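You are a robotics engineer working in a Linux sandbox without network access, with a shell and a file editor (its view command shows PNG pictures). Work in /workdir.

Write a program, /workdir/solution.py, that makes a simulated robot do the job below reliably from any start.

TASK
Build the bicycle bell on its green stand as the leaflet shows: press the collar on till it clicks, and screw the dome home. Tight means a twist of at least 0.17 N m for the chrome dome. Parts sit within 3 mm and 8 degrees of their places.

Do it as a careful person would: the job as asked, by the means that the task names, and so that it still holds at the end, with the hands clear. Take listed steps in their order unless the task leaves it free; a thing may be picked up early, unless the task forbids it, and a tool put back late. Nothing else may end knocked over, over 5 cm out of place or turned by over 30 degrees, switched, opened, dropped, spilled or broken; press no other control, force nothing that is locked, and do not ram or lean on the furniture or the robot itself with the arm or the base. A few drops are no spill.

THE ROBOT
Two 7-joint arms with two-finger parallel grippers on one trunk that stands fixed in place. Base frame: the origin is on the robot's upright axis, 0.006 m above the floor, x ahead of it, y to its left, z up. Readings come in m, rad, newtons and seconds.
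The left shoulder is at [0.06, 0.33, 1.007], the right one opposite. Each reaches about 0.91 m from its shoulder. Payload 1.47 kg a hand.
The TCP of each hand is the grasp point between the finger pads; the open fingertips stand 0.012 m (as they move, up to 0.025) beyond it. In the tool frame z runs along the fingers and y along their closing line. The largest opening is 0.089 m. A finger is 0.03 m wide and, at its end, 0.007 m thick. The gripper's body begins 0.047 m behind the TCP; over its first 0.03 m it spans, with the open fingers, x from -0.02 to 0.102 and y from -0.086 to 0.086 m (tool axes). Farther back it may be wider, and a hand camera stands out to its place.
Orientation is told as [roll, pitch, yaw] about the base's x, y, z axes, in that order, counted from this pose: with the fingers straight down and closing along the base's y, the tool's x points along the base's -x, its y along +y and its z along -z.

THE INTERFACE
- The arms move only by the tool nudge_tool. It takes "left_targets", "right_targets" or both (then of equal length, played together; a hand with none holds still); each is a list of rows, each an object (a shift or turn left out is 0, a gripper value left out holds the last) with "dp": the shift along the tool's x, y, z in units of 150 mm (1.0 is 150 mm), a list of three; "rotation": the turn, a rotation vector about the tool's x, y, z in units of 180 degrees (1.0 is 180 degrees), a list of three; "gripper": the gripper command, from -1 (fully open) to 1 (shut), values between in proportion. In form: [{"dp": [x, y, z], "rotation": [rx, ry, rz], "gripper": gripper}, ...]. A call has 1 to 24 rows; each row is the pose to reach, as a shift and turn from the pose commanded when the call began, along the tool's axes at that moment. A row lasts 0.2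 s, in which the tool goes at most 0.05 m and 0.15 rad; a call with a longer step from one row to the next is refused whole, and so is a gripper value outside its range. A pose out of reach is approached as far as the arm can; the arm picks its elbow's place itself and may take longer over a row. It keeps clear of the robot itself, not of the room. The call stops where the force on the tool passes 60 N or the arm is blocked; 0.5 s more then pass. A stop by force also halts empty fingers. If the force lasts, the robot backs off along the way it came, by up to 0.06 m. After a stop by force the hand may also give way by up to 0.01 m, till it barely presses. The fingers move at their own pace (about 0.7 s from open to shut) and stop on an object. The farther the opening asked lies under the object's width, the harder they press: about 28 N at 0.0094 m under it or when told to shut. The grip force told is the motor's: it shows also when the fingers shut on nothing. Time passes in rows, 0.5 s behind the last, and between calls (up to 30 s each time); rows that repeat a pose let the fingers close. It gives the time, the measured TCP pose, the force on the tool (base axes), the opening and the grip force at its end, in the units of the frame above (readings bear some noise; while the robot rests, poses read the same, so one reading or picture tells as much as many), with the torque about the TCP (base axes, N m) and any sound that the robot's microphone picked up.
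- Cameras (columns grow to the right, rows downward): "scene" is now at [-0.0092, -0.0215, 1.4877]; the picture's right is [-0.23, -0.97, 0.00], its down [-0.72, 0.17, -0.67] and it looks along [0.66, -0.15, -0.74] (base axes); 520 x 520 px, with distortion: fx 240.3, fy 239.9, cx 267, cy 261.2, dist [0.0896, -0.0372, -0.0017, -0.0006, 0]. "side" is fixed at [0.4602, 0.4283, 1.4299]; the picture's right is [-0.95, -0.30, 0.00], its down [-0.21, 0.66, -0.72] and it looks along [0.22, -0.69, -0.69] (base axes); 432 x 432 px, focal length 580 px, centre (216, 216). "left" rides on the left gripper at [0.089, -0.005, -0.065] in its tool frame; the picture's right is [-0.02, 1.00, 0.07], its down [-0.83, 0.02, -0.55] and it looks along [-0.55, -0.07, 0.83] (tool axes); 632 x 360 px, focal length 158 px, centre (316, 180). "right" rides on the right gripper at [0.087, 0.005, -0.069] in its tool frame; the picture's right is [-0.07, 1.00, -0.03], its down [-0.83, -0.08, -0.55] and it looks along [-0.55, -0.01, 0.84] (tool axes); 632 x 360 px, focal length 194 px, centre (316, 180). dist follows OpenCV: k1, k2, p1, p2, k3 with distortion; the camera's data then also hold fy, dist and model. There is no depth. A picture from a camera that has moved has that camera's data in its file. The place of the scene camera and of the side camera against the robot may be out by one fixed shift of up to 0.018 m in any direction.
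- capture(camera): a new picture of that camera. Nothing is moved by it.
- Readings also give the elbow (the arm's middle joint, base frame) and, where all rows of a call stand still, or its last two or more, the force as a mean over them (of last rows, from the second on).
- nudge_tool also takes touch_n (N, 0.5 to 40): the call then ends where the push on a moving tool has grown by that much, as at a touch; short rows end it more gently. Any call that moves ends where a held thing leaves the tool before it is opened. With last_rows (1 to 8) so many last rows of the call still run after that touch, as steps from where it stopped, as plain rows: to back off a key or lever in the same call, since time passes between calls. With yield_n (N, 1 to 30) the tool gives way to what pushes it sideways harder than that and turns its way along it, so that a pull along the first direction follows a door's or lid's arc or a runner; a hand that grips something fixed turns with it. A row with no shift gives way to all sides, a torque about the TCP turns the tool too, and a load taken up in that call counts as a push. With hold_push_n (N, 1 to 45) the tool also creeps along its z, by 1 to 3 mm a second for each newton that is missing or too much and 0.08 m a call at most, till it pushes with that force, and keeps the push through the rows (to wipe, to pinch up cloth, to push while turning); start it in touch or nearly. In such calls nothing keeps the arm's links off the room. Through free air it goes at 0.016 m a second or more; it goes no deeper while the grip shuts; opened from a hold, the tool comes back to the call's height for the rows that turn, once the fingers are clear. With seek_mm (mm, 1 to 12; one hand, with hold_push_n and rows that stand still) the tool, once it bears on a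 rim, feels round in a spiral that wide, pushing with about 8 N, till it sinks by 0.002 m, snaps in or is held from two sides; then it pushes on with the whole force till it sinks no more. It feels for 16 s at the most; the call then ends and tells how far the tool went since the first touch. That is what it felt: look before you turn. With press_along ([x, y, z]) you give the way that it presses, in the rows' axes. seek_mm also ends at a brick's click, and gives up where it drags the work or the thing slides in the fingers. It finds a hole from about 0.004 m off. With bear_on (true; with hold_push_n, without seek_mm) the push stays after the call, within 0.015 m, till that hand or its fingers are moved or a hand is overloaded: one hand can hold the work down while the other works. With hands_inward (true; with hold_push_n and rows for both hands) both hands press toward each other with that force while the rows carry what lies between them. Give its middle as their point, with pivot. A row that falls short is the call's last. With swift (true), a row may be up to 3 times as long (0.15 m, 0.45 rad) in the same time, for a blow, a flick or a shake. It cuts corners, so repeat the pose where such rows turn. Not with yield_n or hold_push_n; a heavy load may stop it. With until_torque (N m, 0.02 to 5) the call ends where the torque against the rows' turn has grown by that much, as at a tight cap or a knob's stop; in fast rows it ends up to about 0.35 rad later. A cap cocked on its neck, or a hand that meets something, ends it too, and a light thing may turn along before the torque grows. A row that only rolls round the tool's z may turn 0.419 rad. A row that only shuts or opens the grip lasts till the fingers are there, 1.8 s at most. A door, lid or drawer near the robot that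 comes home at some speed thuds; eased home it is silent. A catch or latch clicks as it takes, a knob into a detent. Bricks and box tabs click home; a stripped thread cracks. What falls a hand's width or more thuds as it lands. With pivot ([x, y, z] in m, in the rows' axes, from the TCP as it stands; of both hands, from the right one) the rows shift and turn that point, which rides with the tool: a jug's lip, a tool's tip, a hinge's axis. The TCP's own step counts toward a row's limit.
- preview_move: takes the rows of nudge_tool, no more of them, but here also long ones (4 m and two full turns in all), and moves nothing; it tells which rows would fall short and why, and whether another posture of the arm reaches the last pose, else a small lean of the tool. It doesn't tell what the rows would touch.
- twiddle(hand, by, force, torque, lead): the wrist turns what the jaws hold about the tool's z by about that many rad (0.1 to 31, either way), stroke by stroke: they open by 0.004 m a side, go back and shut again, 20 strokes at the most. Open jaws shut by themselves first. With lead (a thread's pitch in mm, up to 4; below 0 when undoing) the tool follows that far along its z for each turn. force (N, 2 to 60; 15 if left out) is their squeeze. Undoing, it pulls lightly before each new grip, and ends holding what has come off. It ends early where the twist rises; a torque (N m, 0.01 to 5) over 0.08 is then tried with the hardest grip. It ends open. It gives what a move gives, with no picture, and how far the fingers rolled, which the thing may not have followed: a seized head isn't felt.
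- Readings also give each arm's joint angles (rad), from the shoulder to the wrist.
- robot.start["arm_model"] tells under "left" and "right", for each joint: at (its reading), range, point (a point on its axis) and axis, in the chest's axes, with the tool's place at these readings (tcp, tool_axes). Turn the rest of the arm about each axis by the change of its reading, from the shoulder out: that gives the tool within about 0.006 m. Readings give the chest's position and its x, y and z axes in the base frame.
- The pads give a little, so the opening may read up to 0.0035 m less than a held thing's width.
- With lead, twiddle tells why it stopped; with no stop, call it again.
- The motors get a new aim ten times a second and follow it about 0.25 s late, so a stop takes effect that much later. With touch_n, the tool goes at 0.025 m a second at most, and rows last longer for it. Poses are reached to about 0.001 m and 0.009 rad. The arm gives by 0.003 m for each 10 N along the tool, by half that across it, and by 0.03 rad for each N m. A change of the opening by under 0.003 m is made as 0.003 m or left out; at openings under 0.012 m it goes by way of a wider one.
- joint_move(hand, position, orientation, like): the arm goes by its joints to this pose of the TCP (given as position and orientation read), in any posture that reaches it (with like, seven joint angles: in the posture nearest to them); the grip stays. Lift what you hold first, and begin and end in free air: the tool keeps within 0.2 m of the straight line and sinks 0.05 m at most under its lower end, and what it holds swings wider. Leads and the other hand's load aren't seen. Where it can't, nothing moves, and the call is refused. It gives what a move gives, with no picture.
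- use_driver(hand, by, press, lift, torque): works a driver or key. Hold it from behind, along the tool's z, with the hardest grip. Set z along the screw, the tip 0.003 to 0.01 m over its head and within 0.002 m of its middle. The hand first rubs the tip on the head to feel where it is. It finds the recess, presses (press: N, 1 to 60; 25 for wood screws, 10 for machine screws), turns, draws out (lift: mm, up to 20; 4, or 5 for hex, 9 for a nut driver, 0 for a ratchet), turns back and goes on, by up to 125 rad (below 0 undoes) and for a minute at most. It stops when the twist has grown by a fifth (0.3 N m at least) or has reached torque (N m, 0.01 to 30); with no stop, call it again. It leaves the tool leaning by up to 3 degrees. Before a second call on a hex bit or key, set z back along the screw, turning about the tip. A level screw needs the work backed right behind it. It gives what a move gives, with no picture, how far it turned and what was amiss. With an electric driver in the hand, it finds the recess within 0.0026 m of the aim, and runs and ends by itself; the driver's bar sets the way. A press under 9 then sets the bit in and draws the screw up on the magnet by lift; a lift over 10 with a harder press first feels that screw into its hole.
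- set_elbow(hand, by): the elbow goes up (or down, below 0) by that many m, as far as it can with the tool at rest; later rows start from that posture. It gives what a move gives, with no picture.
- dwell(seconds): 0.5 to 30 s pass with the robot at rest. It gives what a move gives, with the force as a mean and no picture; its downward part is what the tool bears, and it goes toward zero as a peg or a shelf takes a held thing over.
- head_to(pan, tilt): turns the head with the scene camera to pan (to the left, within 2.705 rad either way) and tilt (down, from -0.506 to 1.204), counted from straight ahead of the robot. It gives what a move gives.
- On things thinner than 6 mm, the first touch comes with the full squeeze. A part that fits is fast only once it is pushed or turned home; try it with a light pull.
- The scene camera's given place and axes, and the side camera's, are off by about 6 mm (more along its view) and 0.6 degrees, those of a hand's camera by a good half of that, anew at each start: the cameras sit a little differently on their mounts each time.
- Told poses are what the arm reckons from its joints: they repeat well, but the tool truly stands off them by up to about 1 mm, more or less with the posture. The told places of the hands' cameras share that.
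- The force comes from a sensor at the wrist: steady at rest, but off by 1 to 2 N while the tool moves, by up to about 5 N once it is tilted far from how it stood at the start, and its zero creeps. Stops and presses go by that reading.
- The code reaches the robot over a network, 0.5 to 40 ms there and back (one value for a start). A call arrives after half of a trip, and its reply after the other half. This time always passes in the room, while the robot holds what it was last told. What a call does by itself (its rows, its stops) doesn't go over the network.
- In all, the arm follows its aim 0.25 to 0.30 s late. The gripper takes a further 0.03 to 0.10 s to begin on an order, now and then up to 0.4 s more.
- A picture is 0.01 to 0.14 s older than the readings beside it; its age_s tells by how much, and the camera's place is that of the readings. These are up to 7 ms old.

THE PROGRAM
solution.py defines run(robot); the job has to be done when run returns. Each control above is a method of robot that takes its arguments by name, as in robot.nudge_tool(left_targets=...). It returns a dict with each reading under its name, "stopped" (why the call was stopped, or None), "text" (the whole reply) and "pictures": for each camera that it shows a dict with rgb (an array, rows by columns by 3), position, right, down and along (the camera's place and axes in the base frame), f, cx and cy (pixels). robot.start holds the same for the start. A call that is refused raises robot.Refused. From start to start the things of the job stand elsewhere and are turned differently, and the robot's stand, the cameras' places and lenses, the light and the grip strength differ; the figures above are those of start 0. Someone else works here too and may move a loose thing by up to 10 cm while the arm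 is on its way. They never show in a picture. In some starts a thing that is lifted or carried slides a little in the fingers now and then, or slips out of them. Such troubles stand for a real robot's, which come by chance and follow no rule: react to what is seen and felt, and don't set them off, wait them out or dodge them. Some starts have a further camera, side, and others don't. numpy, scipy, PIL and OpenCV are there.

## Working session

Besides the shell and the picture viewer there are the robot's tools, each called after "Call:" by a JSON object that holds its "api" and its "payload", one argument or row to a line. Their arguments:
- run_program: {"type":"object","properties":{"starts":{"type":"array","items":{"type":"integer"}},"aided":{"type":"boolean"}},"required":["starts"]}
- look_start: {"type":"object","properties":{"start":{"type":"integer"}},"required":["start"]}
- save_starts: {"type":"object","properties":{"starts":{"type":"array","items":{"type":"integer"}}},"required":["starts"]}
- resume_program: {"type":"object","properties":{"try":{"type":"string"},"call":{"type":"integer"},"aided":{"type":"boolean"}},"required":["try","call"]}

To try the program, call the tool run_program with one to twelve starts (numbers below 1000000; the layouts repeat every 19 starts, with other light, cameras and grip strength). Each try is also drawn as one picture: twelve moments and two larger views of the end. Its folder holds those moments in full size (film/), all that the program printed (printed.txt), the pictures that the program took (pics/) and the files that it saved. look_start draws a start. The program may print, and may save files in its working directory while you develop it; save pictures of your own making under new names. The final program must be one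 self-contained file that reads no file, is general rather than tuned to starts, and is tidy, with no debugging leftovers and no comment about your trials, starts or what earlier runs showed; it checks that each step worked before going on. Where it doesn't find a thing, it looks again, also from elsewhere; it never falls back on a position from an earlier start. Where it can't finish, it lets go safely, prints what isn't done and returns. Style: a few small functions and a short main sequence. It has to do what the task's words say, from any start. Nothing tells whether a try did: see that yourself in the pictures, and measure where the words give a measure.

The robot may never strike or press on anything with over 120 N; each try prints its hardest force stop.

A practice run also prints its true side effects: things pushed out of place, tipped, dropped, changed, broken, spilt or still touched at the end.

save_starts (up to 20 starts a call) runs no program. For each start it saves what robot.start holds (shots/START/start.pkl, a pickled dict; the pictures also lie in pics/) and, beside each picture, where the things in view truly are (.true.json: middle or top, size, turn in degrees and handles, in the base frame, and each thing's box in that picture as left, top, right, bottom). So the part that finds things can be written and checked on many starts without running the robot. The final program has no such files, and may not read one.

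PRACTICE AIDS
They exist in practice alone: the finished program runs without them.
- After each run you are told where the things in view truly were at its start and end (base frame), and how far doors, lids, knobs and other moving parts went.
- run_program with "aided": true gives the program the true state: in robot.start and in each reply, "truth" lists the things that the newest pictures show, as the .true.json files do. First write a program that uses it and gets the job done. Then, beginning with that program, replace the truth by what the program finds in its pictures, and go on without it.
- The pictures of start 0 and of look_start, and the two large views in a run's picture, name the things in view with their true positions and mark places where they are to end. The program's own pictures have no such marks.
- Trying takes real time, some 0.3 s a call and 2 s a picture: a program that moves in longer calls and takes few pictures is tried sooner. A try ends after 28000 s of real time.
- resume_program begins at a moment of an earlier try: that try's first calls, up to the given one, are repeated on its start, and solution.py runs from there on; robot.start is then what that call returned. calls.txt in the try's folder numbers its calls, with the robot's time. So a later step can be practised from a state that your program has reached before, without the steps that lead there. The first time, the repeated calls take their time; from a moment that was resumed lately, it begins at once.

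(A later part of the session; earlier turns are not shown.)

View /workdir/v/a.png

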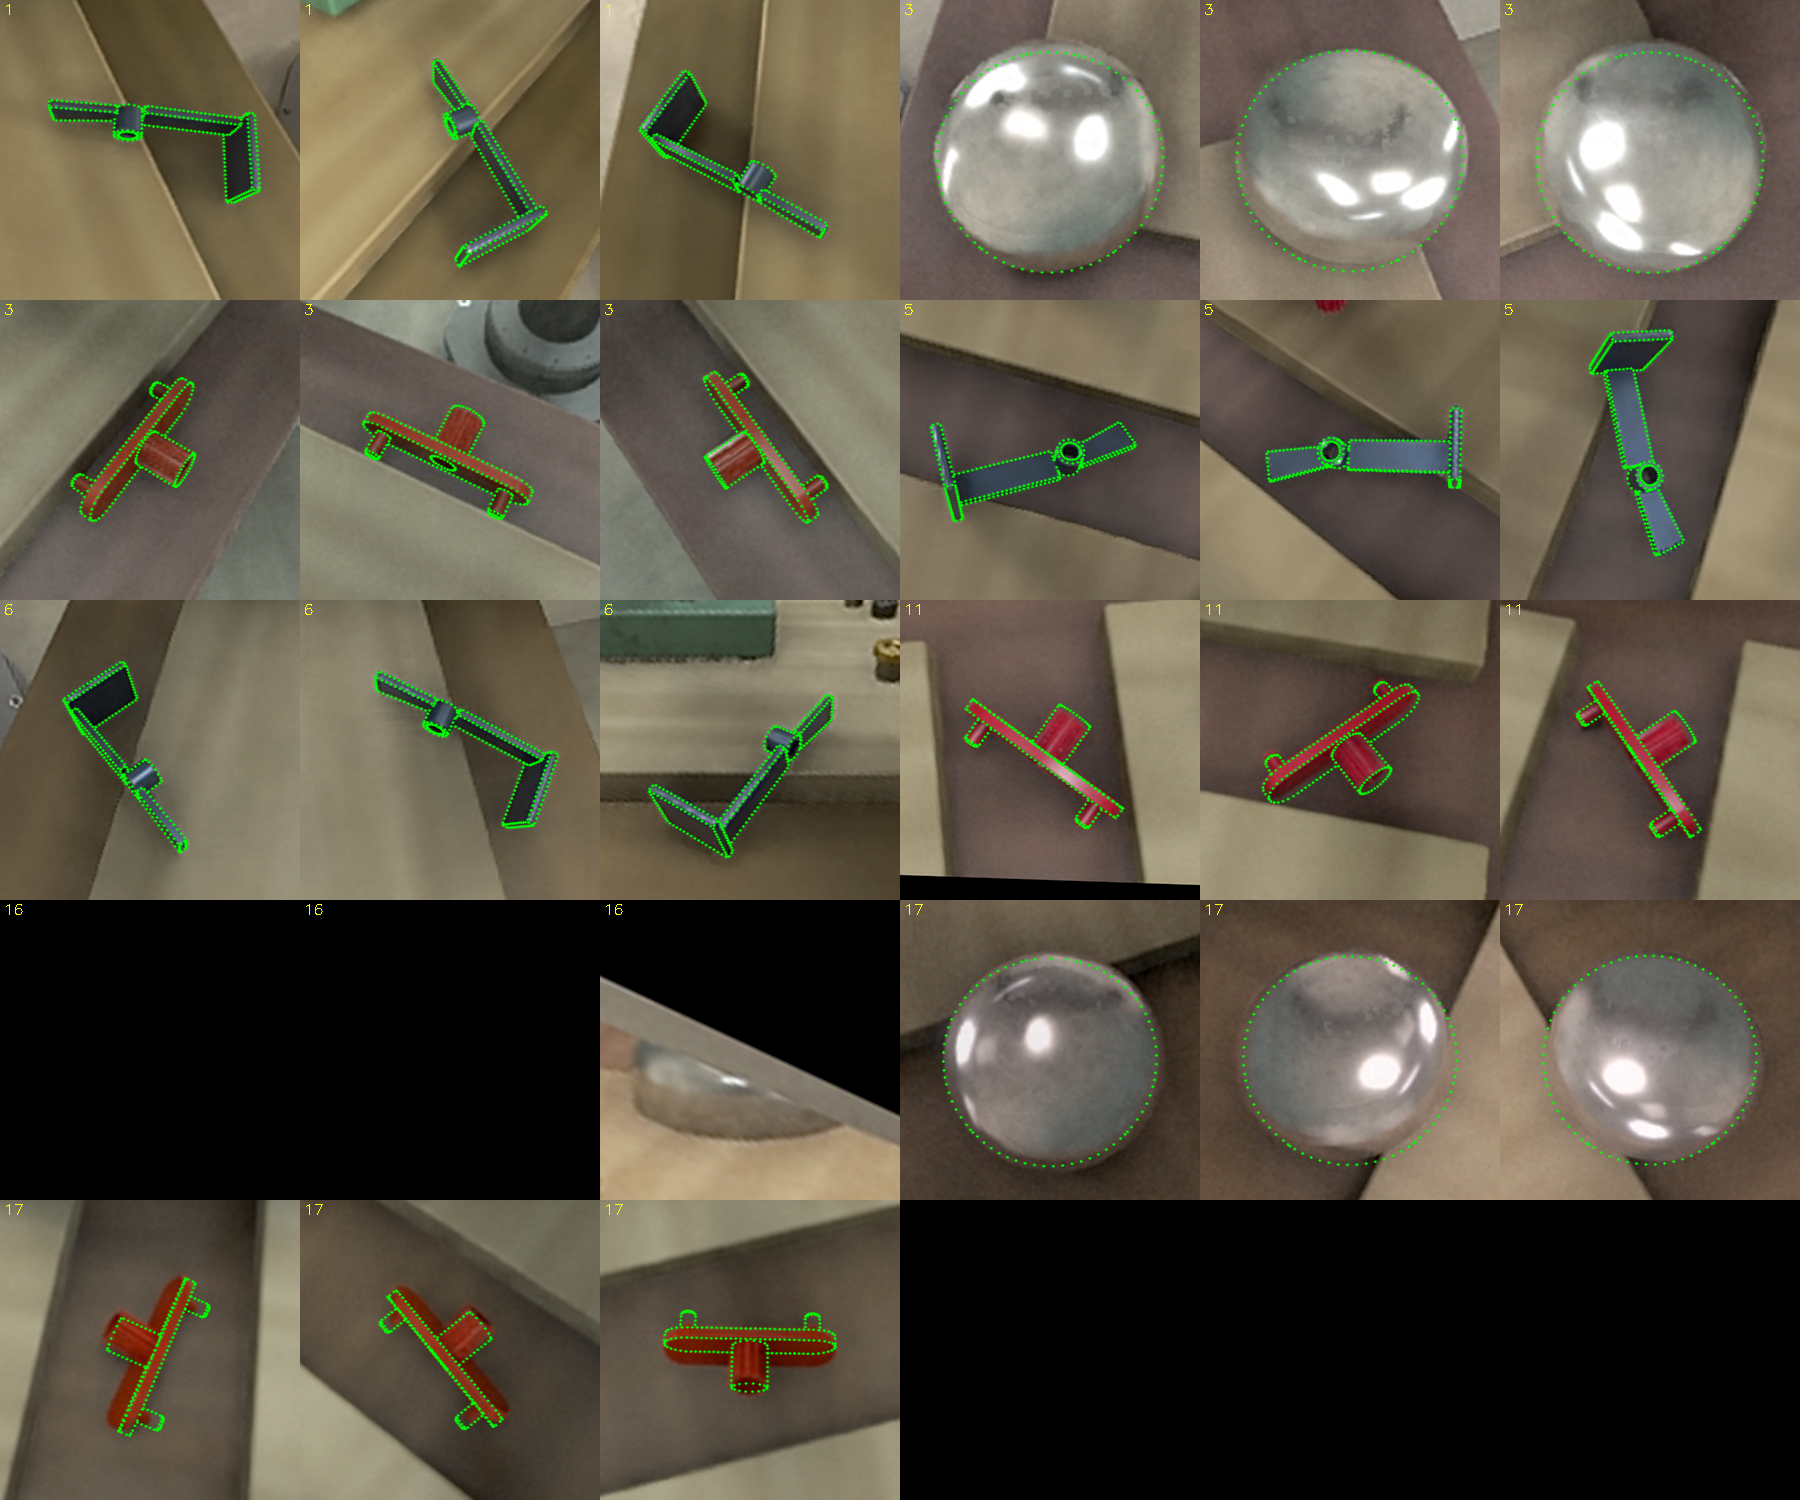

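```bash
cd /workdir && ls && wc -l src/*.py && cat src/a_geom.py src/b_kit.py
```

```text
dev_wrap.py
dv.py
dv_geom.py
ed.py
fk.py
lib.py
m1.pkl
m1.py
m1b.pkl
m2.py
m3.py
mk.sh
mot.py
pics
runs
s_.py
shots
solution.py
src
st.py
start0
t1.py
t2.py
t3.py
t4.py
t5.py
t6.py
tab.py
ut.py
v
x1.py
x2.py
x3.py
x4.py
x5.py
x6.py
  147 src/a_geom.py
  143 src/b_kit.py
  123 src/c_vision.py
  113 src/d_hand.py
   87 src/e_bench.py
  137 src/f_find.py
  750 total
"""Builds the bicycle bell: lever, spring, cog, spinner, two rings, collar and dome.

Things are located by laying their outlines over the hand cameras' pictures.
Poses are 4 x 4 matrices in the base frame, and all lengths are in millimetres.
"""
import functools
import itertools

import cv2
import numpy as np
from scipy.ndimage import maximum_filter
from scipy.spatial import ConvexHull
from scipy.spatial.transform import Rotation

UP = np.array([0.0, 0.0, 1.0])
DEG = np.pi / 180
CHANCE = np.random.default_rng(0)


class Trouble(Exception):
    """A step did not work."""


# ---------------------------------------------------------------- geometry

def shift(x=0.0, y=0.0, z=0.0):
    pose = np.eye(4)
    pose[:3, 3] = x, y, z
    return pose


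def turn(x=0.0, y=0.0, z=0.0):
    pose = np.eye(4)
    pose[:3, :3] = cv2.Rodrigues(np.array([x, y, z], float))[0]
    return pose


def nudge(change):
    """A small move: three shifts and three turns in degrees."""
    return shift(*change[:3]) @ turn(*np.asarray(change[3:6]) * DEG)


def turn_of(pose):
    return Rotation.from_matrix(pose[:3, :3]).as_rotvec()


def heading(pose):
    return np.arctan2(pose[1, 0], pose[0, 0])


def lean(pose):
    return np.arccos(np.clip(pose[2, 2], -1, 1))


def at(pose):
    return pose[:3, 3]


def apply(pose, points):
    return np.asarray(points, float) @ pose[:3, :3].T + pose[:3, 3]


def unit(vectors):
    return vectors / (norm(vectors, axis=-1, keepdims=True) + 1e-12)


inv, norm = np.linalg.inv, np.linalg.norm
DOWN = turn(y=np.pi)


def box(xs, ys, zs):
    return np.array(list(itertools.product(xs, ys, zs)), float)


def prism(corners, zs):
    return np.array([(x, y, z) for x, y in corners for z in zs], float)


def lathe(*profile, x=0.0, y=0.0, sides=24):
    """The corners of a round body, from its (radius, height) profile."""
    angles = np.arange(sides) * 2 * np.pi / sides
    grow = 1 + (np.pi / sides) ** 2 / 3
    return np.array([(x + grow * r * np.cos(a), y + grow * r * np.sin(a), z) for r, z in profile for a in angles])


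def circle(radius, z, start=0, end=360, sides=24):
    angles = np.linspace(start, end, sides + 1) * DEG
    return np.stack([radius * np.cos(angles), radius * np.sin(angles), np.full(sides + 1, z)], axis=1)


class Shape:
    """A body of convex solids. Marks are lines on faces that look up; screens are solids without edges."""

    def __init__(self, solids, marks=(), screens=(), size=1.0, step=1.2):
        hulls = [ConvexHull(size * solid) for solid in (*solids, *screens)]
        planes = [np.unique(hull.equations.round(4), axis=0) for hull in hulls]
        self.planes = np.vstack(planes)
        self.firsts = np.cumsum([0] + [len(group) for group in planes[:-1]])
        edges = [(size * a, size * b, np.array([UP, UP]), True) for mark in marks for a, b in zip(mark, mark[1:])]
        for hull in hulls[:len(solids)]:
            for face, others in enumerate(hull.neighbors):
                for other in others[others > face]:
                    ends = hull.points[np.intersect1d(hull.simplices[face], hull.simplices[other])]
                    normals = hull.equations[[face, other], :3]
                    if normals[0] @ normals[1] < 0.99999:
                        edges.append((*ends, normals, normals[0] @ normals[1] < 0.75))
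        samples = []
        for a, b, normals, sharp in edges:
            count = max(1, round(norm(b - a) / step))
            samples += [(a + (b - a) * (n + 0.5) / count, unit(b - a), normals, sharp) for n in range(count)]
        self.points, self.tangents, self.normals, self.sharp = map(np.array, zip(*samples))
        skin = np.vstack([hull.points for hull in hulls] + [self.points])
        self.sparse = skin[np.unique((skin / 2.5).round(), axis=0, return_index=True)[1]]
        self.middle = (skin.min(0) + skin.max(0)) / 2
        self.radius = norm(skin - self.middle, axis=1).max()

    def hides(self, points, eye):
        """Which of the points the body hides from the eye."""
        hidden = norm(np.cross(unit(points - eye), self.middle - eye), axis=1) < self.radius
        rate = (eye - points[hidden]) @ self.planes[:, :3].T + 1e-12
        cut = -(points[hidden] @ self.planes[:, :3].T + self.planes[:, 3] + 0.03) / rate
        enter = np.maximum.reduceat(np.where(rate < 0, cut, 0).clip(0), self.firsts, axis=1)
        leave = np.minimum.reduceat(np.where(rate > 0, cut, 1).clip(max=1), self.firsts, axis=1)
        hidden[hidden] = (enter < leave).any(1)
        return hidden

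    def outline(self, eye):
        """The indices of the edge samples that show from the eye."""
        facing = np.einsum("nfk,nk->nf", self.normals, eye - self.points) > 0
        shown = np.flatnonzero((facing[:, 0] != facing[:, 1]) | self.sharp & facing.any(1))
        return shown[~self.hides(self.points[shown], eye)]

    def distances(self, points):
        """About how far the points lie outside the body."""
        heights = points @ self.planes[:, :3].T + self.planes[:, 3]
        return np.maximum.reduceat(heights, self.firsts, axis=1).min(1)


def gap(shape, pose, things, enough=15.0):
    """How much room a shape has among things (pairs of shape and pose)."""
    room = enough
    for other, place in things:
        relative = inv(pose) @ place
        if shape.distances(apply(relative, [other.middle]))[0] - other.radius < room:
            room = min(room, shape.distances(apply(relative, other.sparse)).min(),
                       other.distances(apply(inv(relative), shape.sparse)).min())
    return room


# ---------------------------------------------------------------- the kit
# The stand's frame has its origin on the board under the post, x to the right and y toward the leaflet.
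# A part's frame has its origin at the lower end of its bore. The figures are those of a kit of size 1.

FLOOR, RIM, SHOULDER, POST_TOP = 63.2, 69.3, 77.5, 90.3
LEVER_PIN, COG_PIN, PIN_TOP = (-2.0, -18.25), (13.72, 0.0), 73.8
SPINNER_ARM = 17.2
BOARD_X, BOARD_Y, BOARD_THICKNESS = (-222.6, 222.6), (-101.0, 91.0), 12.2
PEGS = {"spring": [(-86, 35.7, 6.0)], "cog": [(-86, -40.5, 5.0)], "collar": [(86, 30, 5.8)],
        "ring": [(86, -46, 8.2), (136, -46, 8.2)]}
SPARE_PEGS = [(-159, -51), (-154, 30)]

# Mean and spread of the parts' tints, counted from those of the board.
LOOKS = {"lever": ((-0.8, -0.2, -0.38), (0.45, 0.11, 0.13)), "spring": ((-0.55, 0.28, 0.3), (0.4, 0.12, 0.22)),
         "cog": ((0.42, -0.07, -0.15), (0.25, 0.05, 0.08)), "spinner": ((-0.8, 1.15, -0.2), (0.55, 0.4, 0.35)),
         "ring": ((-0.35, 0.12, 0.5), (0.5, 0.08, 0.24)), "collar": ((-0.95, -0.05, -0.14), (0.42, 0.06, 0.11)),
         "dome": ((-0.1, -0.11, -0.19), (0.4, 0.07, 0.07))}


def stand_shape(size):
    def pin(radius, bottom, top, x=0.0, y=0.0):
        return lathe((radius, bottom), (radius, top - 0.9), (radius - 0.9, top), x=x, y=y, sides=12)

    rim = [circle(radius, RIM, -96, 227, 72) for radius in (27.15, 28.35)]
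    wall = [np.vstack([circle(r, z, a, a + 19, 1) for r in (27.6, 28.3) for z in (FLOOR - 1, RIM - 0.1)])
            for a in range(-96, 227, 19)]
    tab = prism([(-19.2, -20), (-27.7, -28.3), (-19.4, -35.6), (-9, -38.6), (-6.2, -27)], (FLOOR - 1.8, FLOOR))
    return Shape([box((-45.55, 45.55), (-35.3, 35.3), (0, 19.1)), box((-38.5, -24.8), (-13.7, 13.7), (19.1, 56.7)),
                  lathe((10.5, -24.8), (10.5, 36.4), x=45.4, sides=16)[:, ::-1],
                  lathe((28.35, 60.5), (27.15, FLOOR), sides=48), tab,
                  pin(2.03, FLOOR, PIN_TOP, *LEVER_PIN), pin(2.03, FLOOR, PIN_TOP, *COG_PIN),
                  lathe((3.2, FLOOR), (3.2, SHOULDER), sides=12), pin(2.58, SHOULDER, POST_TOP)],
                 rim, wall, size, step=1.8)


def board_shape(size):
    return Shape([box(BOARD_X, BOARD_Y, (-BOARD_THICKNESS, 0))], size=size, step=5)


def surroundings_shape(size):
    """What stands about the board: table, leaflets, the next kit, the wall and the pegs."""
    table, back = -BOARD_THICKNESS * size, 106
    slope = [(back, table), (back + 150, table + 280), (400, table + 280), (400, table)]
    pegs = [lathe((4.6, 0), (4.6, z), (2, z + 3.5), x=x, y=y, sides=8) for group in PEGS.values() for x, y, z in group]
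    pegs += [lathe((3, 0), (3, 9), x=x, y=y, sides=8) for x, y in SPARE_PEGS]
    return Shape([box((-900, 600), (-175, 400), (-80, table)), box((-900, -270), (-120, 150), (table, 2)),
                  box((-900, -300), (-110, 150), (0, 26)), box((560, 600), (-600, 400), (0, 600)),
                  np.array([(x, y, z) for x in (-900, 340) for y, z in slope]),
                  *[size * peg for peg in pegs]], step=40)


class Part:
    """A loose part. A hold is (frame, width): the jaws close along the frame's y, on its origin.

    The first of the holds is the one for fitting; entry is how far over its seat the part meets its pin.
    """

    def __init__(self, name, size, solids, bore, holds, seat, entry, symmetry):
        self.name, self.symmetry, self.entry = name, symmetry, size * entry
        self.shape = Shape(solids, [circle(*bore)] if bore else [], size=size, step=3 if name == "dome" else 1.2)
        self.holds = [(shift(*size * np.array(point)) @ frame, size * width) for point, frame, width in holds]
        self.seat = shift(*size * np.array(seat[:3])) @ turn(z=seat[3] * DEG)
        self.height = self.shape.points[:, 2].max()
        cloud = CHANCE.uniform(self.shape.sparse.min(0), self.shape.sparse.max(0), (1500, 3))
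        self.flesh = cloud[self.shape.distances(cloud) < 0][:100]
        self.pose = None
        self.fitted = False

    def turns(self):
        """The turns about its bore that leave the part as it is."""
        return [turn(z=2 * np.pi * n / self.symmetry) for n in range(self.symmetry)]

    def middle(self):
        return apply(self.pose, self.shape.middle)


ROUND = 24


def kit_parts(size):
    """The parts in the leaflet's order."""
    across, along, flat = np.eye(4), turn(z=np.pi / 2), turn(x=np.pi / 2)
    sector = apply(turn(z=10.9 * DEG), prism([(3, -2.8), (3, 2.8), (20.2, 4.2), (20.2, -4.2)], (0, 2)))
    lever = [lathe((3.62, 0), (3.62, 7.2), sides=16), box((-30.6, -3.6), (-4, 4), (0, 2)),
             box((-32.75, -30.6), (-7.7, 7.7), (0, 21)), sector]
    ends = (-SPINNER_ARM, SPINNER_ARM)
    spinner = [lathe((4.76, 0), (4.76, 11.6), sides=16), np.vstack([lathe((6, 11.6), (6, 14.5), x=x) for x in ends]),
               *[lathe((1.97, 14.5), (1.97, 20.4), (1.4, 21), x=x, sides=12) for x in ends]]
    crown = [(29.5 * np.cos(a) ** 0.89, 7.35 + 15.4 * np.sin(a) ** 0.89) for a in np.linspace(0, 1.4, 7)]
    return [
        Part("lever", size, lever, (2.6, 7.2),
             [((-31.7, 0, 10), along, 2.15), ((-31.7, 0, 12), across, 15.4), ((0, 0, 4.5), across, 7.3),
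              ((0, 0, 3.6), flat, 7.2)], (*LEVER_PIN, FLOOR, 35.8), PIN_TOP - FLOOR, 1),
        Part("spring", size, [lathe((5.65, 0), (5.65, 8.1))], (4.3, 8.1), [((0, 0, 6.4), turn(z=103 * DEG) @ shift(-5), 11.4)],
             (*LEVER_PIN, FLOOR + 2, 0), PIN_TOP - FLOOR - 2, ROUND),
        Part("cog", size, [lathe((8.75, 4), (8.75, 9.5)), lathe((4, 0), (4, 10.2), sides=16)], (2.2, 10.2),
             [((0, 0, 8.5), turn(z=12 * DEG) @ shift(5), 18)], (*COG_PIN, FLOOR, 0), PIN_TOP - FLOOR, ROUND),
        Part("spinner", size, spinner, (3.52, 14.5),
             [((0, 0, 13), across, 12), ((0, 0, 13), along, 46.4), ((0, 0, 5), along, 9.5), ((0, 0, 7.2), flat, 14.5)],
             (0, 0, FLOOR, 0), POST_TOP - FLOOR, 2),
        *[Part("ring", size, [lathe((6.55, 0), (6.55, 4.1))], (2.8, 4.1), [((0, 0, 2.7), turn(z=np.pi * (x < 0)), 13.4)],
               (x, 0, FLOOR + 14.5, 0), 6.5, ROUND) for x in ends],
        Part("collar", size, [lathe((6.05, 0), (6.05, 7.6))], (3.1, 7.6), [((0, 0, 6.3), across, 12)],
             (0, 0, FLOOR + 14.5, 0), POST_TOP - FLOOR - 14.5, ROUND),
        Part("dome", size, [lathe((29.5, 0), *crown, sides=36)], None, [((0, 0, 3.8), across, 59)],
             (0, 0, RIM + 1, 0), POST_TOP - RIM - 1, ROUND)]


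def fingertip(opening):
    """How far the fingertips stand beyond the TCP: the fingers swing on links."""
    return np.sqrt(55 ** 2 - (opening / 2 - 9) ** 2) - 30.8


@functools.cache
def jaw_solids(opening):
    tip, half, solids = fingertip(opening), opening / 2, []
    for side in (-1, 1):
        links = [box((-15, 15), (half + 2, half + 22), (tip - 42,)), box((-15, 15), (10, half + 42), (tip - 75,))]
        solids += [solid * (1, side, 1) for solid in (box((-15, 15), (half, half + 7), (tip - 42, tip)),
                                                      box((-9, 9), (half, half + 12), (tip - 42, tip - 8)),
                                                      np.vstack(links))]
    return solids + [np.vstack([box((-22, 22), (-45, 45), (-47,)), box((-40, 40), (-62, 62), (-105, -250))])]


@functools.cache
def jaw_shape(opening):
    return Shape(jaw_solids(opening), step=50)


@functools.cache
def hand_shape(opening):
    extras = [box((-62, -30), (-30, 30), (-150, -72)), box((66, 114), (-32, 32), (-100, -44))]
    return Shape(jaw_solids(opening) + extras, step=9)


def pad_shape(opening):
    """The far and lower edges of the pads' faces, which the hand's own camera sees against the room."""
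    tip = fingertip(opening)
    lines = [np.array([(-14.7, y, tip - 30), (-14.7, y, tip - 3)]) for y in (-opening / 2 - 0.15, opening / 2 + 0.15)]
    lines += [np.array([(-12, line[0, 1], tip), (12, line[0, 1], tip)]) for line in lines]
    return Shape([], [line * (-1, 1, -1) for line in lines], [box((0, 1), (0, 1), (300, 301))])
```

```bash
cd /workdir && cat src/c_vision.py src/d_hand.py
```

```text
# ---------------------------------------------------------------- pictures

CONTRASTS = np.array([[0.33, 0.34, 0.33], [1, -1, 0], [0.35, 0.35, -0.7]], np.float32)
TINTS = np.array([[0.33, 0.34, 0.33], [1, -1, 0], [0, 1, -1]], np.float32)


def camera_pose(picture):
    pose = shift(*1000 * np.array(picture["position"]))
    pose[:3, :3] = np.transpose([picture["right"], picture["down"], picture["along"]])
    return pose


def sample(image, pixels, how=cv2.INTER_LINEAR):
    """The image's values at an array of (column, row) places."""
    flat = pixels.reshape(-1, 2).astype(np.float32)
    padded = np.vstack([flat, np.zeros((1000 - len(flat) % 1000, 2), np.float32)]).reshape(-1, 1000, 2)
    values = cv2.remap(image, padded, None, how, borderMode=cv2.BORDER_REPLICATE)
    return values.reshape(-1, *image.shape[2:])[:len(flat)].reshape(*pixels.shape[:-1], *image.shape[2:])


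class View:
    """A picture from a hand's camera."""

    def __init__(self, picture, hand):
        self.hand, self.rgb, self.focal = hand, picture["rgb"], picture["f"]
        self.centre = np.array([picture["cx"], picture["cy"]]) - 0.5
        self.told_tool = camera_pose(picture) @ inv(hand.told_mount)
        self.opening = hand.opening
        self.contrasts = cv2.GaussianBlur(self.rgb.astype(np.float32) @ CONTRASTS.T, (0, 0), 0.7)
        self.tints = np.log(self.rgb.astype(np.float32) + 8) @ TINTS.T

    @property
    def tool(self):
        return shift(*self.hand.arm_error) @ self.told_tool

    @property
    def camera(self):
        return self.tool @ self.hand.mount

    def pixels(self, points, pose=np.eye(4)):
        local = apply(inv(self.camera) @ pose, points)
        return self.centre + self.focal * local[..., :2] / local[..., 2:].clip(1)

    def shows(self, points, screens=()):
        """Which of the points are in the picture, and hidden neither by the jaws nor by the screens."""
        pixels = self.pixels(points)
        shown = ((pixels > 3) & (pixels < np.array(self.rgb.shape[1::-1]) - (4, 50))).all(1)
        for shape, pose in [(jaw_shape(max(0, round(self.opening - 1))), self.tool @ shift(z=0.6)), *screens]:
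            shown[shown] = ~shape.hides(apply(inv(pose), points[shown]), apply(inv(pose), at(self.camera)))
        return shown

    def tints_at(self, points, screens=()):
        """Brightness, red over green and green over blue (as logarithms); masked where out of sight."""
        hidden = ~self.shows(points.reshape(-1, 3), screens)
        return np.ma.array(sample(self.tints, self.pixels(points)), mask=hidden.repeat(3))

    def outline(self, shape, pose, screens=()):
        """The visible edge points of a shape, their pixels, and the directions across the edges there."""
        index = shape.outline(apply(inv(pose), at(self.camera)))
        index = index[self.shows(apply(pose, shape.points[index]), screens)] if screens is not None else index
        points = shape.points[index]
        pixels = self.pixels(points, pose)
        along = unit(self.pixels(points + 0.1 * shape.tangents[index], pose) - pixels)
        return points, pixels, along[:, ::-1] * (1, -1)

    def nearest_edges(self, pixels, across, reach):
        """How far across from each pixel the picture has an edge, and how clear that is (0 to 1)."""
        offsets = np.arange(-reach - 1, reach + 1.1, 0.5)
        line = sample(self.contrasts, pixels[:, None] + offsets[:, None] * across[:, None], cv2.INTER_CUBIC)
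        slope = norm(line[:, 2:] - line[:, :-2], axis=2) / (line[..., 0].mean(1, keepdims=True) + 30)
        before, here, after, offsets = slope[:, :-2], slope[:, 1:-1], slope[:, 2:], offsets[2:-2]
        clear = (here >= before) * (here >= after) * here ** 2 / (here ** 2 + 0.06 ** 2)
        best = np.arange(len(pixels)), np.argmax(clear * np.exp(-2 * (offsets / reach) ** 2), axis=1)
        between = (after[best] - before[best]) / (2 * here[best] - before[best] - after[best] + 1e-9)
        return offsets[best[1]] + 0.25 * between.clip(-1, 1), clear[best]

    def agreement(self, shape, pose, screens=()):
        """The share of a shape's outline that lies on edges of the picture."""
        _, pixels, across = self.outline(shape, pose, screens)
        offsets, clear = self.nearest_edges(pixels, across, 2)
        return np.sum(clear * np.exp(-offsets ** 2)) / (len(pixels) + 3)


def fit(layers, place, spread, reaches):
    """Finds the parameters that put outlines on the pictures' edges.

    A layer is (view, shape, screens), and place(parameters) gives the pose of each. The parameters are
    expected within their spread of zero. Each round looks for edges within one of the reaches (pixels).
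    """
    spread = np.asarray(spread, float)
    state = np.zeros(len(spread))
    for reach in reaches:
        matches, clear = [], []
        for (view, shape, screens), pose in zip(layers, place(state * spread)):
            points, pixels, across = view.outline(shape, pose, screens)
            offsets, weights = view.nearest_edges(pixels, across, reach)
            matches.append((view, points, pixels + offsets[:, None] * across, across))
            clear.append(weights)

        def misses(trial):
            return np.concatenate([((view.pixels(points, pose) - edges) * across).sum(1)
                                   for (view, points, edges, across), pose in zip(matches, place(trial * spread))])

        miss, step = misses(state), np.zeros(len(state))
        slopes = np.array([(misses(state + 1e-3 * axis) - miss) / 1e-3 for axis in np.eye(len(state))])
        for _ in range(6):
            weighted = slopes * np.concatenate(clear) / (1 + ((miss + step @ slopes) / (0.25 * reach)) ** 2) / reach
            step = -np.linalg.solve(weighted @ slopes.T + np.eye(len(state)), weighted @ miss + state)
        state += step
    place(state * spread)
    return state * spread


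def fit_pose(views, shape, pose, spread, reaches=(5, 4, 3, 2, 2), screens=()):
    """Refines the pose of a thing at rest; the spread is along and about the base axes."""
    pivot = shift(*apply(pose, shape.middle))

    def place(change):
        return [pivot @ nudge(change) @ inv(pivot) @ pose] * len(views)

    return place(fit([(view, shape, screens) for view in views], place, spread, reaches))[0]


# ---------------------------------------------------------------- the hands

FULL_STRETCH, OPEN = 647.0, 89.0
ELBOW_UP = [0.0, 0.0, 0.0, 1.77, 0.0, 1.37, 1.57]


class Hand:
    def __init__(self, robot, side):
        self.robot, self.side = robot, side
        start = robot.start
        self.shoulder = 1000 * (np.array(start["chest position"]) + start["arm_model"][side]["point"][0])
        inward = -np.sign(self.shoulder[1])
        self.home = shift(*self.shoulder + (480, 0, 55)) @ turn(z=inward * np.pi / 2) @ DOWN
        self.arm_error = np.zeros(3)
        self.read(start)
        self.told_mount = inv(self.pose) @ camera_pose(start["pictures"][side])
        self.mount_error = np.zeros(6)
        self.load = None
        self.grip = np.eye(4)

    @property
    def mount(self):
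        return self.told_mount @ nudge(self.mount_error)

    def set_errors(self, mount_error, arm_error):
        self.mount_error, self.arm_error = mount_error, arm_error
        self.read(self.reply)

    def read(self, reply):
        self.reply = reply
        self.pose = shift(*1000 * np.array(reply[self.side + "_position"]) + self.arm_error)
        self.pose[:3, :3] = Rotation.from_euler("xyz", reply[self.side + "_orientation"]).as_matrix() @ DOWN[:3, :3]
        self.opening = 1000 * reply[self.side + "_opening"]
        self.force = np.array(reply[self.side + "_force"])
        self.torque = np.array(reply[self.side + "_torque"])
        return reply

    def unfold(self):
        """Goes home by the joints, into the posture with the elbow up."""
        angles = Rotation.from_matrix((self.home @ DOWN)[:3, :3]).as_euler("xyz")
        self.read(self.robot.joint_move(hand=self.side, position=list(at(self.home) / 1000),
                                        orientation=list(angles), like=ELBOW_UP))

    def wrist(self, pose):
        """How far the wrist is from the shoulder at this pose, and how far the hand is rolled."""
        flange = apply(pose, (0, 0, -247)) - self.shoulder
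        outward = unit(flange - (flange @ pose[:3, 2]) * pose[:3, 2])
        return norm(flange - 76 * outward), np.arctan2(-outward @ pose[:3, 1], outward @ pose[:3, 0])

    def reaches(self, pose, spare=0.0):
        stretch, roll = self.wrist(pose)
        return 330 < stretch < FULL_STRETCH - spare and abs(roll) < 2.7

    def raised(self, pose, height):
        """The pose lifted to at least this height, and drawn in as far as the reach asks."""
        pose = shift(z=max(0, height - at(pose)[2])) @ pose
        inward = unit((self.shoulder - at(pose)) * (1, 1, 0))
        return shift(*1.2 * inward * max(0, self.wrist(pose)[0] - FULL_STRETCH)) @ pose

    def line(self, start, end, step=30.0):
        """Poses along the straight way, rolling the way round that the wrist allows."""
        change = inv(start) @ end
        roll = np.arctan2(change[1, 0] - change[0, 1], change[0, 0] + change[1, 1])
        roll += 2 * np.pi * round((self.wrist(end)[1] - self.wrist(start)[1] - roll) / (2 * np.pi))
        swing = turn_of(change @ turn(z=-roll))
        count = int(max(norm(at(change)) / step, (norm(swing) + abs(roll)) / 0.135)) + 1
        return [start @ shift(*at(change) * s) @ turn(*swing * s) @ turn(z=roll * s)
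                for s in np.arange(1, count + 1) / count]

    def play(self, poses, opening=None, **options):
        """Runs through the poses; tells whether it did so without a stop."""
        origin = self.pose
        for first in range(0, len(poses), 24):
            batch = poses[first:first + 24]
            rows = [{"dp": list(at(step) / 150), "rotation": list(turn_of(step) / np.pi)}
                    for step in inv(origin) @ batch]
            if opening is not None:
                rows = [{**row, "gripper": float(np.clip(1 - opening / 44.5, -1, 1))} for row in rows]
            if self.read(self.robot.nudge_tool(**{self.side + "_targets": rows}, **options))["stopped"]:
                return False
            origin = batch[-1]
            if norm(at(self.pose) - at(origin)) > 15:
                return False
        return True

    def glide(self, *stations, step=30.0):
        """Goes through free air by way of these poses, and comes to rest."""
        legs = [self.line(start, end, step) + [end] * 2 for start, end in zip((self.pose, *stations), stations)]
        if not self.play(sum(legs, []) + [stations[-1]]):
            raise Trouble(f"the {self.side} hand did not get through ({self.reply['stopped'] or 'out of reach'})")

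    def feel(self, pose, force=4.0):
        """Creeps to the pose; tells whether it got there without touching anything."""
        way = at(pose) - at(self.pose)
        shares = np.linspace(1, 0, int(norm(way) / 0.8) + 2)[1:]
        return self.play([shift(*-way * share) @ pose for share in shares] + [pose], touch_n=force)

    def lower(self, pose, heights, up=UP):
        """Creeps down over the pose in stages, each of which takes out what the last one left."""
        return all(self.feel(shift(*height * up) @ pose) for height in heights)

    def set_jaws(self, opening):
        if abs(opening - self.opening) > 0.5:
            self.play([self.pose] * 4, opening)

    def rest(self):
        self.read(self.robot.dwell(seconds=0.5))

    def look(self):
        self.rest()
        return View(self.robot.capture(camera=self.side)["pictures"][self.side], self)
```

```bash
cd /workdir && cat src/e_bench.py src/f_find.py
```

```text
# ---------------------------------------------------------------- the bench

class Bench:
    """What is known of the work place, and the ways of the hands through it."""

    def __init__(self, robot):
        self.robot = robot
        self.hands = [Hand(robot, side) for side in ("left", "right")]
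        self.set_kit(None, 1.0)

    def set_kit(self, pose, size):
        self.pose, self.board_pose, self.size = pose, pose, size
        self.stand, self.board, self.surroundings = stand_shape(size), board_shape(size), surroundings_shape(size)
        self.parts = kit_parts(size)

    def things(self, but=None):
        away = [but] + [hand.load for hand in self.hands]
        return [(self.surroundings, self.board_pose), (self.board, self.board_pose), (self.stand, self.pose),
                *[(part.shape, part.pose) for part in self.parts if part.pose is not None and part not in away]]

    def room(self, hand, pose):
        """The room about a hand and its load, if it stood at this pose."""
        room = gap(hand_shape(round(hand.opening)), pose, self.things())
        return gap(hand.load.shape, pose @ hand.grip, self.things(), room) if hand.load else room

    def passable(self, hand, start, end, room):
        return all(hand.reaches(pose, -4) and self.room(hand, pose) > room for pose in hand.line(start, end, 12))

    def routes(self, hand, goal):
        """The ways that are free: straight, or else up, across and down."""
        if self.passable(hand, hand.pose, goal, 12):
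            yield [goal]
        for height in (70, 100, 130, 160, 200, 260):
            start, end = (hand.raised(pose, at(self.pose)[2] + height) for pose in (hand.pose, goal))
            if (self.passable(hand, start, end, 12) and self.passable(hand, end, goal, 1)
                    and self.passable(hand, hand.pose, start, min(1, self.room(hand, hand.pose) - 1))):
                yield [start, end, goal]

    def move(self, hand, goal):
        if goal is not hand.home:
            self.park(*[other for other in self.hands if other is not hand])
        route = next(self.routes(hand, goal), None)
        if route is None:
            raise Trouble(f"no way is free for the {hand.side} hand")
        hand.glide(*route)

    def park(self, *hands):
        for hand in hands:
            if norm(at(hand.pose) - at(hand.home)) > 10:
                self.move(hand, hand.home)

    def viewpoint(self, hand, target, distance, roll, pitch=0):
        """The best pose with this roll from which the hand's camera sees the target, or None."""
        outward = turn(z=np.arctan2(*(target - hand.shoulder)[1::-1]))
        choices = itertools.product((0, 20, 45, 80, 130), (0, 12, 24, 36), (20, 35, 8))
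        for farther, tilt, dip in sorted(choices, key=lambda c: c[0] + c[1] + abs(c[2] - 20)):
            sight = apply(turn(y=-dip * DEG), (0, 0, distance + farther))
            pose = (shift(*target) @ outward @ turn(y=-tilt * DEG) @ turn(z=roll + np.pi) @ turn(y=pitch * DEG)
                    @ DOWN @ shift(*-at(hand.mount) - sight))
            eye = apply(pose, at(hand.mount))
            if hand.reaches(pose, 6) and self.room(hand, pose) > 12 and not any(
                    shape.hides(apply(inv(place), [target + 8 * UP]), apply(inv(place), eye))[0]
                    for shape, place in self.things()[:3] if shape.distances(apply(inv(place), [target]))[0] > 15):
                return pose
        return None

    def look_from(self, hand, pose):
        self.move(hand, pose)
        return hand.look()

    def inspect(self, target, distance=105, count=2, hands=None):
        """Close pictures of a place from different sides."""
        hand = min(hands or self.hands, key=lambda hand: norm(target - hand.shoulder))
        hand.set_jaws(OPEN)
        poses = [self.viewpoint(hand, target, distance, roll) for roll in np.linspace(-2.5, 2.5, 11)]
        poses = [pose for pose in poses if pose is not None]
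        if not poses:
            raise Trouble("a place cannot be seen")
        sights = np.array([apply(pose, at(hand.mount)) - target for pose in poses])
        costs, views = norm(sights, axis=1), []
        for _ in range(count):
            best = np.argmin(costs + [6 * abs(hand.wrist(pose)[1] - hand.wrist(hand.pose)[1]) for pose in poses])
            views.append(self.look_from(hand, poses[best]))
            costs += 200 * (0.6 - norm(unit(sights) - unit(sights[best]), axis=1)).clip(0)
        return views


# ---------------------------------------------------------------- finding the stand

def plane(xs, ys, z):
    return np.stack(np.broadcast_arrays(np.arange(*xs), np.arange(*ys)[:, None], z), axis=2).astype(float)


def blur(image, sigma):
    return cv2.GaussianBlur(np.asarray(image, np.float32), (0, 0), sigma)


def peaks(scores, count, apart):
    """The indices of the highest peaks."""
    tops = np.argwhere(scores == maximum_filter(scores, apart))
    return sorted(map(tuple, tops), key=lambda top: -scores[top])[:count]


def green_patches(views):
    """The places in the work space where the pictures agree on a green patch of the stand's size."""
    points = np.array([plane((400, 900, 8), (-500, 500, 8), z) for z in range(700, 840, 10)])
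    green = -np.ma.stack([view.tints_at(points)[..., 1] for view in views]).clip(-0.2, 0.05).mean(0).filled(0)
    scores = np.array([blur(layer, 3) - 1.5 * blur(layer, 8) for layer in green])
    return [points[top] for top in peaks(scores, 6, (9, 11, 11))]


def fit_kit(hands, views, pose, size, errors, reaches):
    """Fits the stand's pose, the kit's size and the errors of the hands. Gives the agreement and these."""
    stand, board = stand_shape(size), board_shape(size)
    layers = [(view, *layer) for view in views for layer in ((stand, ()), (board, [(stand, pose)]))]
    pads = [(view, pad_shape(view.opening), None) for view in views[::2]]

    def changed(change):
        return pose @ shift(*change[:3]) @ turn(z=change[3] * DEG), size * (1 + change[4]), errors + change[5:]

    def place(change):
        new_pose, new_size, new_errors = changed(change)
        for hand, error in zip(hands, np.split(new_errors, 2)):
            hand.set_errors(error[:6], error[6:])
        grown = new_pose @ np.diag([new_size / size] * 3 + [1])
        return [grown] * len(layers) + [view.tool @ DOWN for view, _, _ in pads]

    change = fit(layers + pads, place, [10, 10, 10, 8, 0.05] + [3, 3, 5, 0.3, 0.3, 0.3, 0.3, 0.3, 0.3] * 2, reaches)
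    shares = [view.agreement(shape, pose, screens) for (view, shape, screens), pose in zip(layers, place(change))]
    return np.mean(shares), *changed(change)


def spot_stand(hands, views):
    """The stand's pose, the kit's size and the errors of the hands, roughly; None if it is not in the pictures."""
    for point in green_patches(views):
        facing = np.arctan2(point[1], point[0]) - np.pi / 2
        poses = [shift(*point + z * UP) @ turn(z=facing + skew * DEG) for z in (-8, 12) for skew in (-10, 0, 10)]
        fits = [fit_kit(hands, views, pose, 1.0, np.zeros(18), (10, 8, 8, 6, 5, 4, 3, 2)) for pose in poses]
        agreement, *best = max(fits, key=lambda found: found[0])
        if agreement > 0.45:
            return best
    return None


def learn_wood(bench, views):
    """Notes how the board and the table look to each camera."""
    areas = [plane((-200, 200, 12), (-90, 80, 12), 0), plane((245, 420, 8), (-100, 90, 8), -BOARD_THICKNESS)]
    for hand in bench.hands:
        tints = [[view.tints_at(apply(bench.pose, area)) for view in views if view.hand is hand] for area in areas]
        hand.wood = [np.ma.median(np.ma.stack(area).reshape(-1, 3), axis=0).filled(0) for area in tints]


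# ---------------------------------------------------------------- finding the parts

def likeness(view, name):
    """For each pixel, the chance that it shows such a part."""
    def density(mean, spread):
        return np.exp(-0.5 * (((view.tints - mean) / spread) ** 2).sum(2)) / np.prod(spread)

    parts = {other: density(view.hand.wood[0] + mean, spread) for other, (mean, spread) in LOOKS.items()}
    wood = sum(density(mean - (0.15, 0, 0), (0.35, 0.035, 0.045)) for mean in view.hand.wood)
    return (parts[name] / (0.8 * parts[name] + 0.2 * sum(parts.values()) + wood + 0.3)).astype(np.float32)


def likely_spots(bench, views, part):
    """The places on the bench that look most like the part."""
    local = plane((-285, 400, 2), (-150, 106, 2), 6)
    points = apply(bench.board_pose, local)
    seen = [view.shows(points.reshape(-1, 3), [(bench.stand, bench.pose)]).reshape(points.shape[:2]) for view in views]
    chances = [sample(likeness(view, part.name), view.pixels(points)) for view in views]
    chance = np.sum(np.multiply(seen, chances), axis=0) / (np.sum(seen, axis=0) + 0.5)
    width = {"dome": 7, "lever": 3, "spinner": 3}.get(part.name, 1.7)
    scores = blur(chance, width) - blur(chance, 3 * width)
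    for other in bench.parts:
        if other is not part and other.pose is not None:
            near = norm(points - other.middle(), axis=2) < other.shape.radius + 10
            scores[near] *= other.shape.distances(apply(inv(other.pose), points[near])) > 5
    for x, y, _ in PEGS.get(part.name, []):
        scores *= 1 + np.exp(-norm(local[..., :2] - bench.size * np.array([x, y]), axis=2) / 40)
    return [points[top] for top in peaks(scores, 3, 15)]


def climb(views, part, spot, count=240):
    """Poses near the spot in which the part covers its own colour: the best upright ones, then the best of all."""
    images = [blur(likeness(view, part.name), 1.0) for view in views]

    def cover(turns, middles):
        points = (part.flesh - part.shape.middle) @ turns.transpose(0, 2, 1) + middles[:, None]
        return np.mean([sample(image, view.pixels(points)).mean(1) for view, image in zip(views, images)], axis=0)

    upright = np.arange(count) < count // 6
    axes = np.where(upright[:, None], UP, 1)
    turns = Rotation.from_rotvec(CHANCE.normal(0, 2, (count, 3)) * axes).as_matrix()
    middles = spot + CHANCE.normal(0, 4, (count, 3))
    scores = cover(turns, middles)
    for step in np.geomspace(1, 0.08, 90):
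        new_turns = Rotation.from_rotvec(CHANCE.normal(0, 0.5 * step, (count, 3)) * axes).as_matrix() @ turns
        new_middles = middles + CHANCE.normal(0, 5 * step, (count, 3))
        new_scores = cover(new_turns, new_middles)
        better = new_scores > scores
        turns[better], middles[better], scores[better] = new_turns[better], new_middles[better], new_scores[better]
    poses = np.array([shift(*middle) for middle in middles - turns @ part.shape.middle])
    poses[:, :3, :3] = turns
    order = np.argsort(-scores)
    return poses[order[upright[order]][:3]], poses[order[~upright[order]][:12]], cover


def recognise(bench, views, part, spot):
    """How well the part is seen near the spot (0 to 1), and its pose."""
    upright, tipped, cover = climb(views, part, spot)
    screens = bench.things(part)[1:]

    def judge(pose, lean_spread, favour):
        pose = fit_pose(views, part.shape, pose, [2, 2, 2, lean_spread, lean_spread, 10], screens=screens)
        edges = np.mean([view.agreement(part.shape, pose, screens) for view in views])
        colour = cover(pose[None, :3, :3], apply(pose, [part.shape.middle]))[0]
        return favour * edges * np.sqrt(colour), pose

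    found = [judge(pose, 0.001, 1.12) for pose in upright] + [judge(pose, 10, 1) for pose in tipped]
    DEBUG[:] = found
    return max(found, key=lambda one: one[0])
DEBUG = []
```

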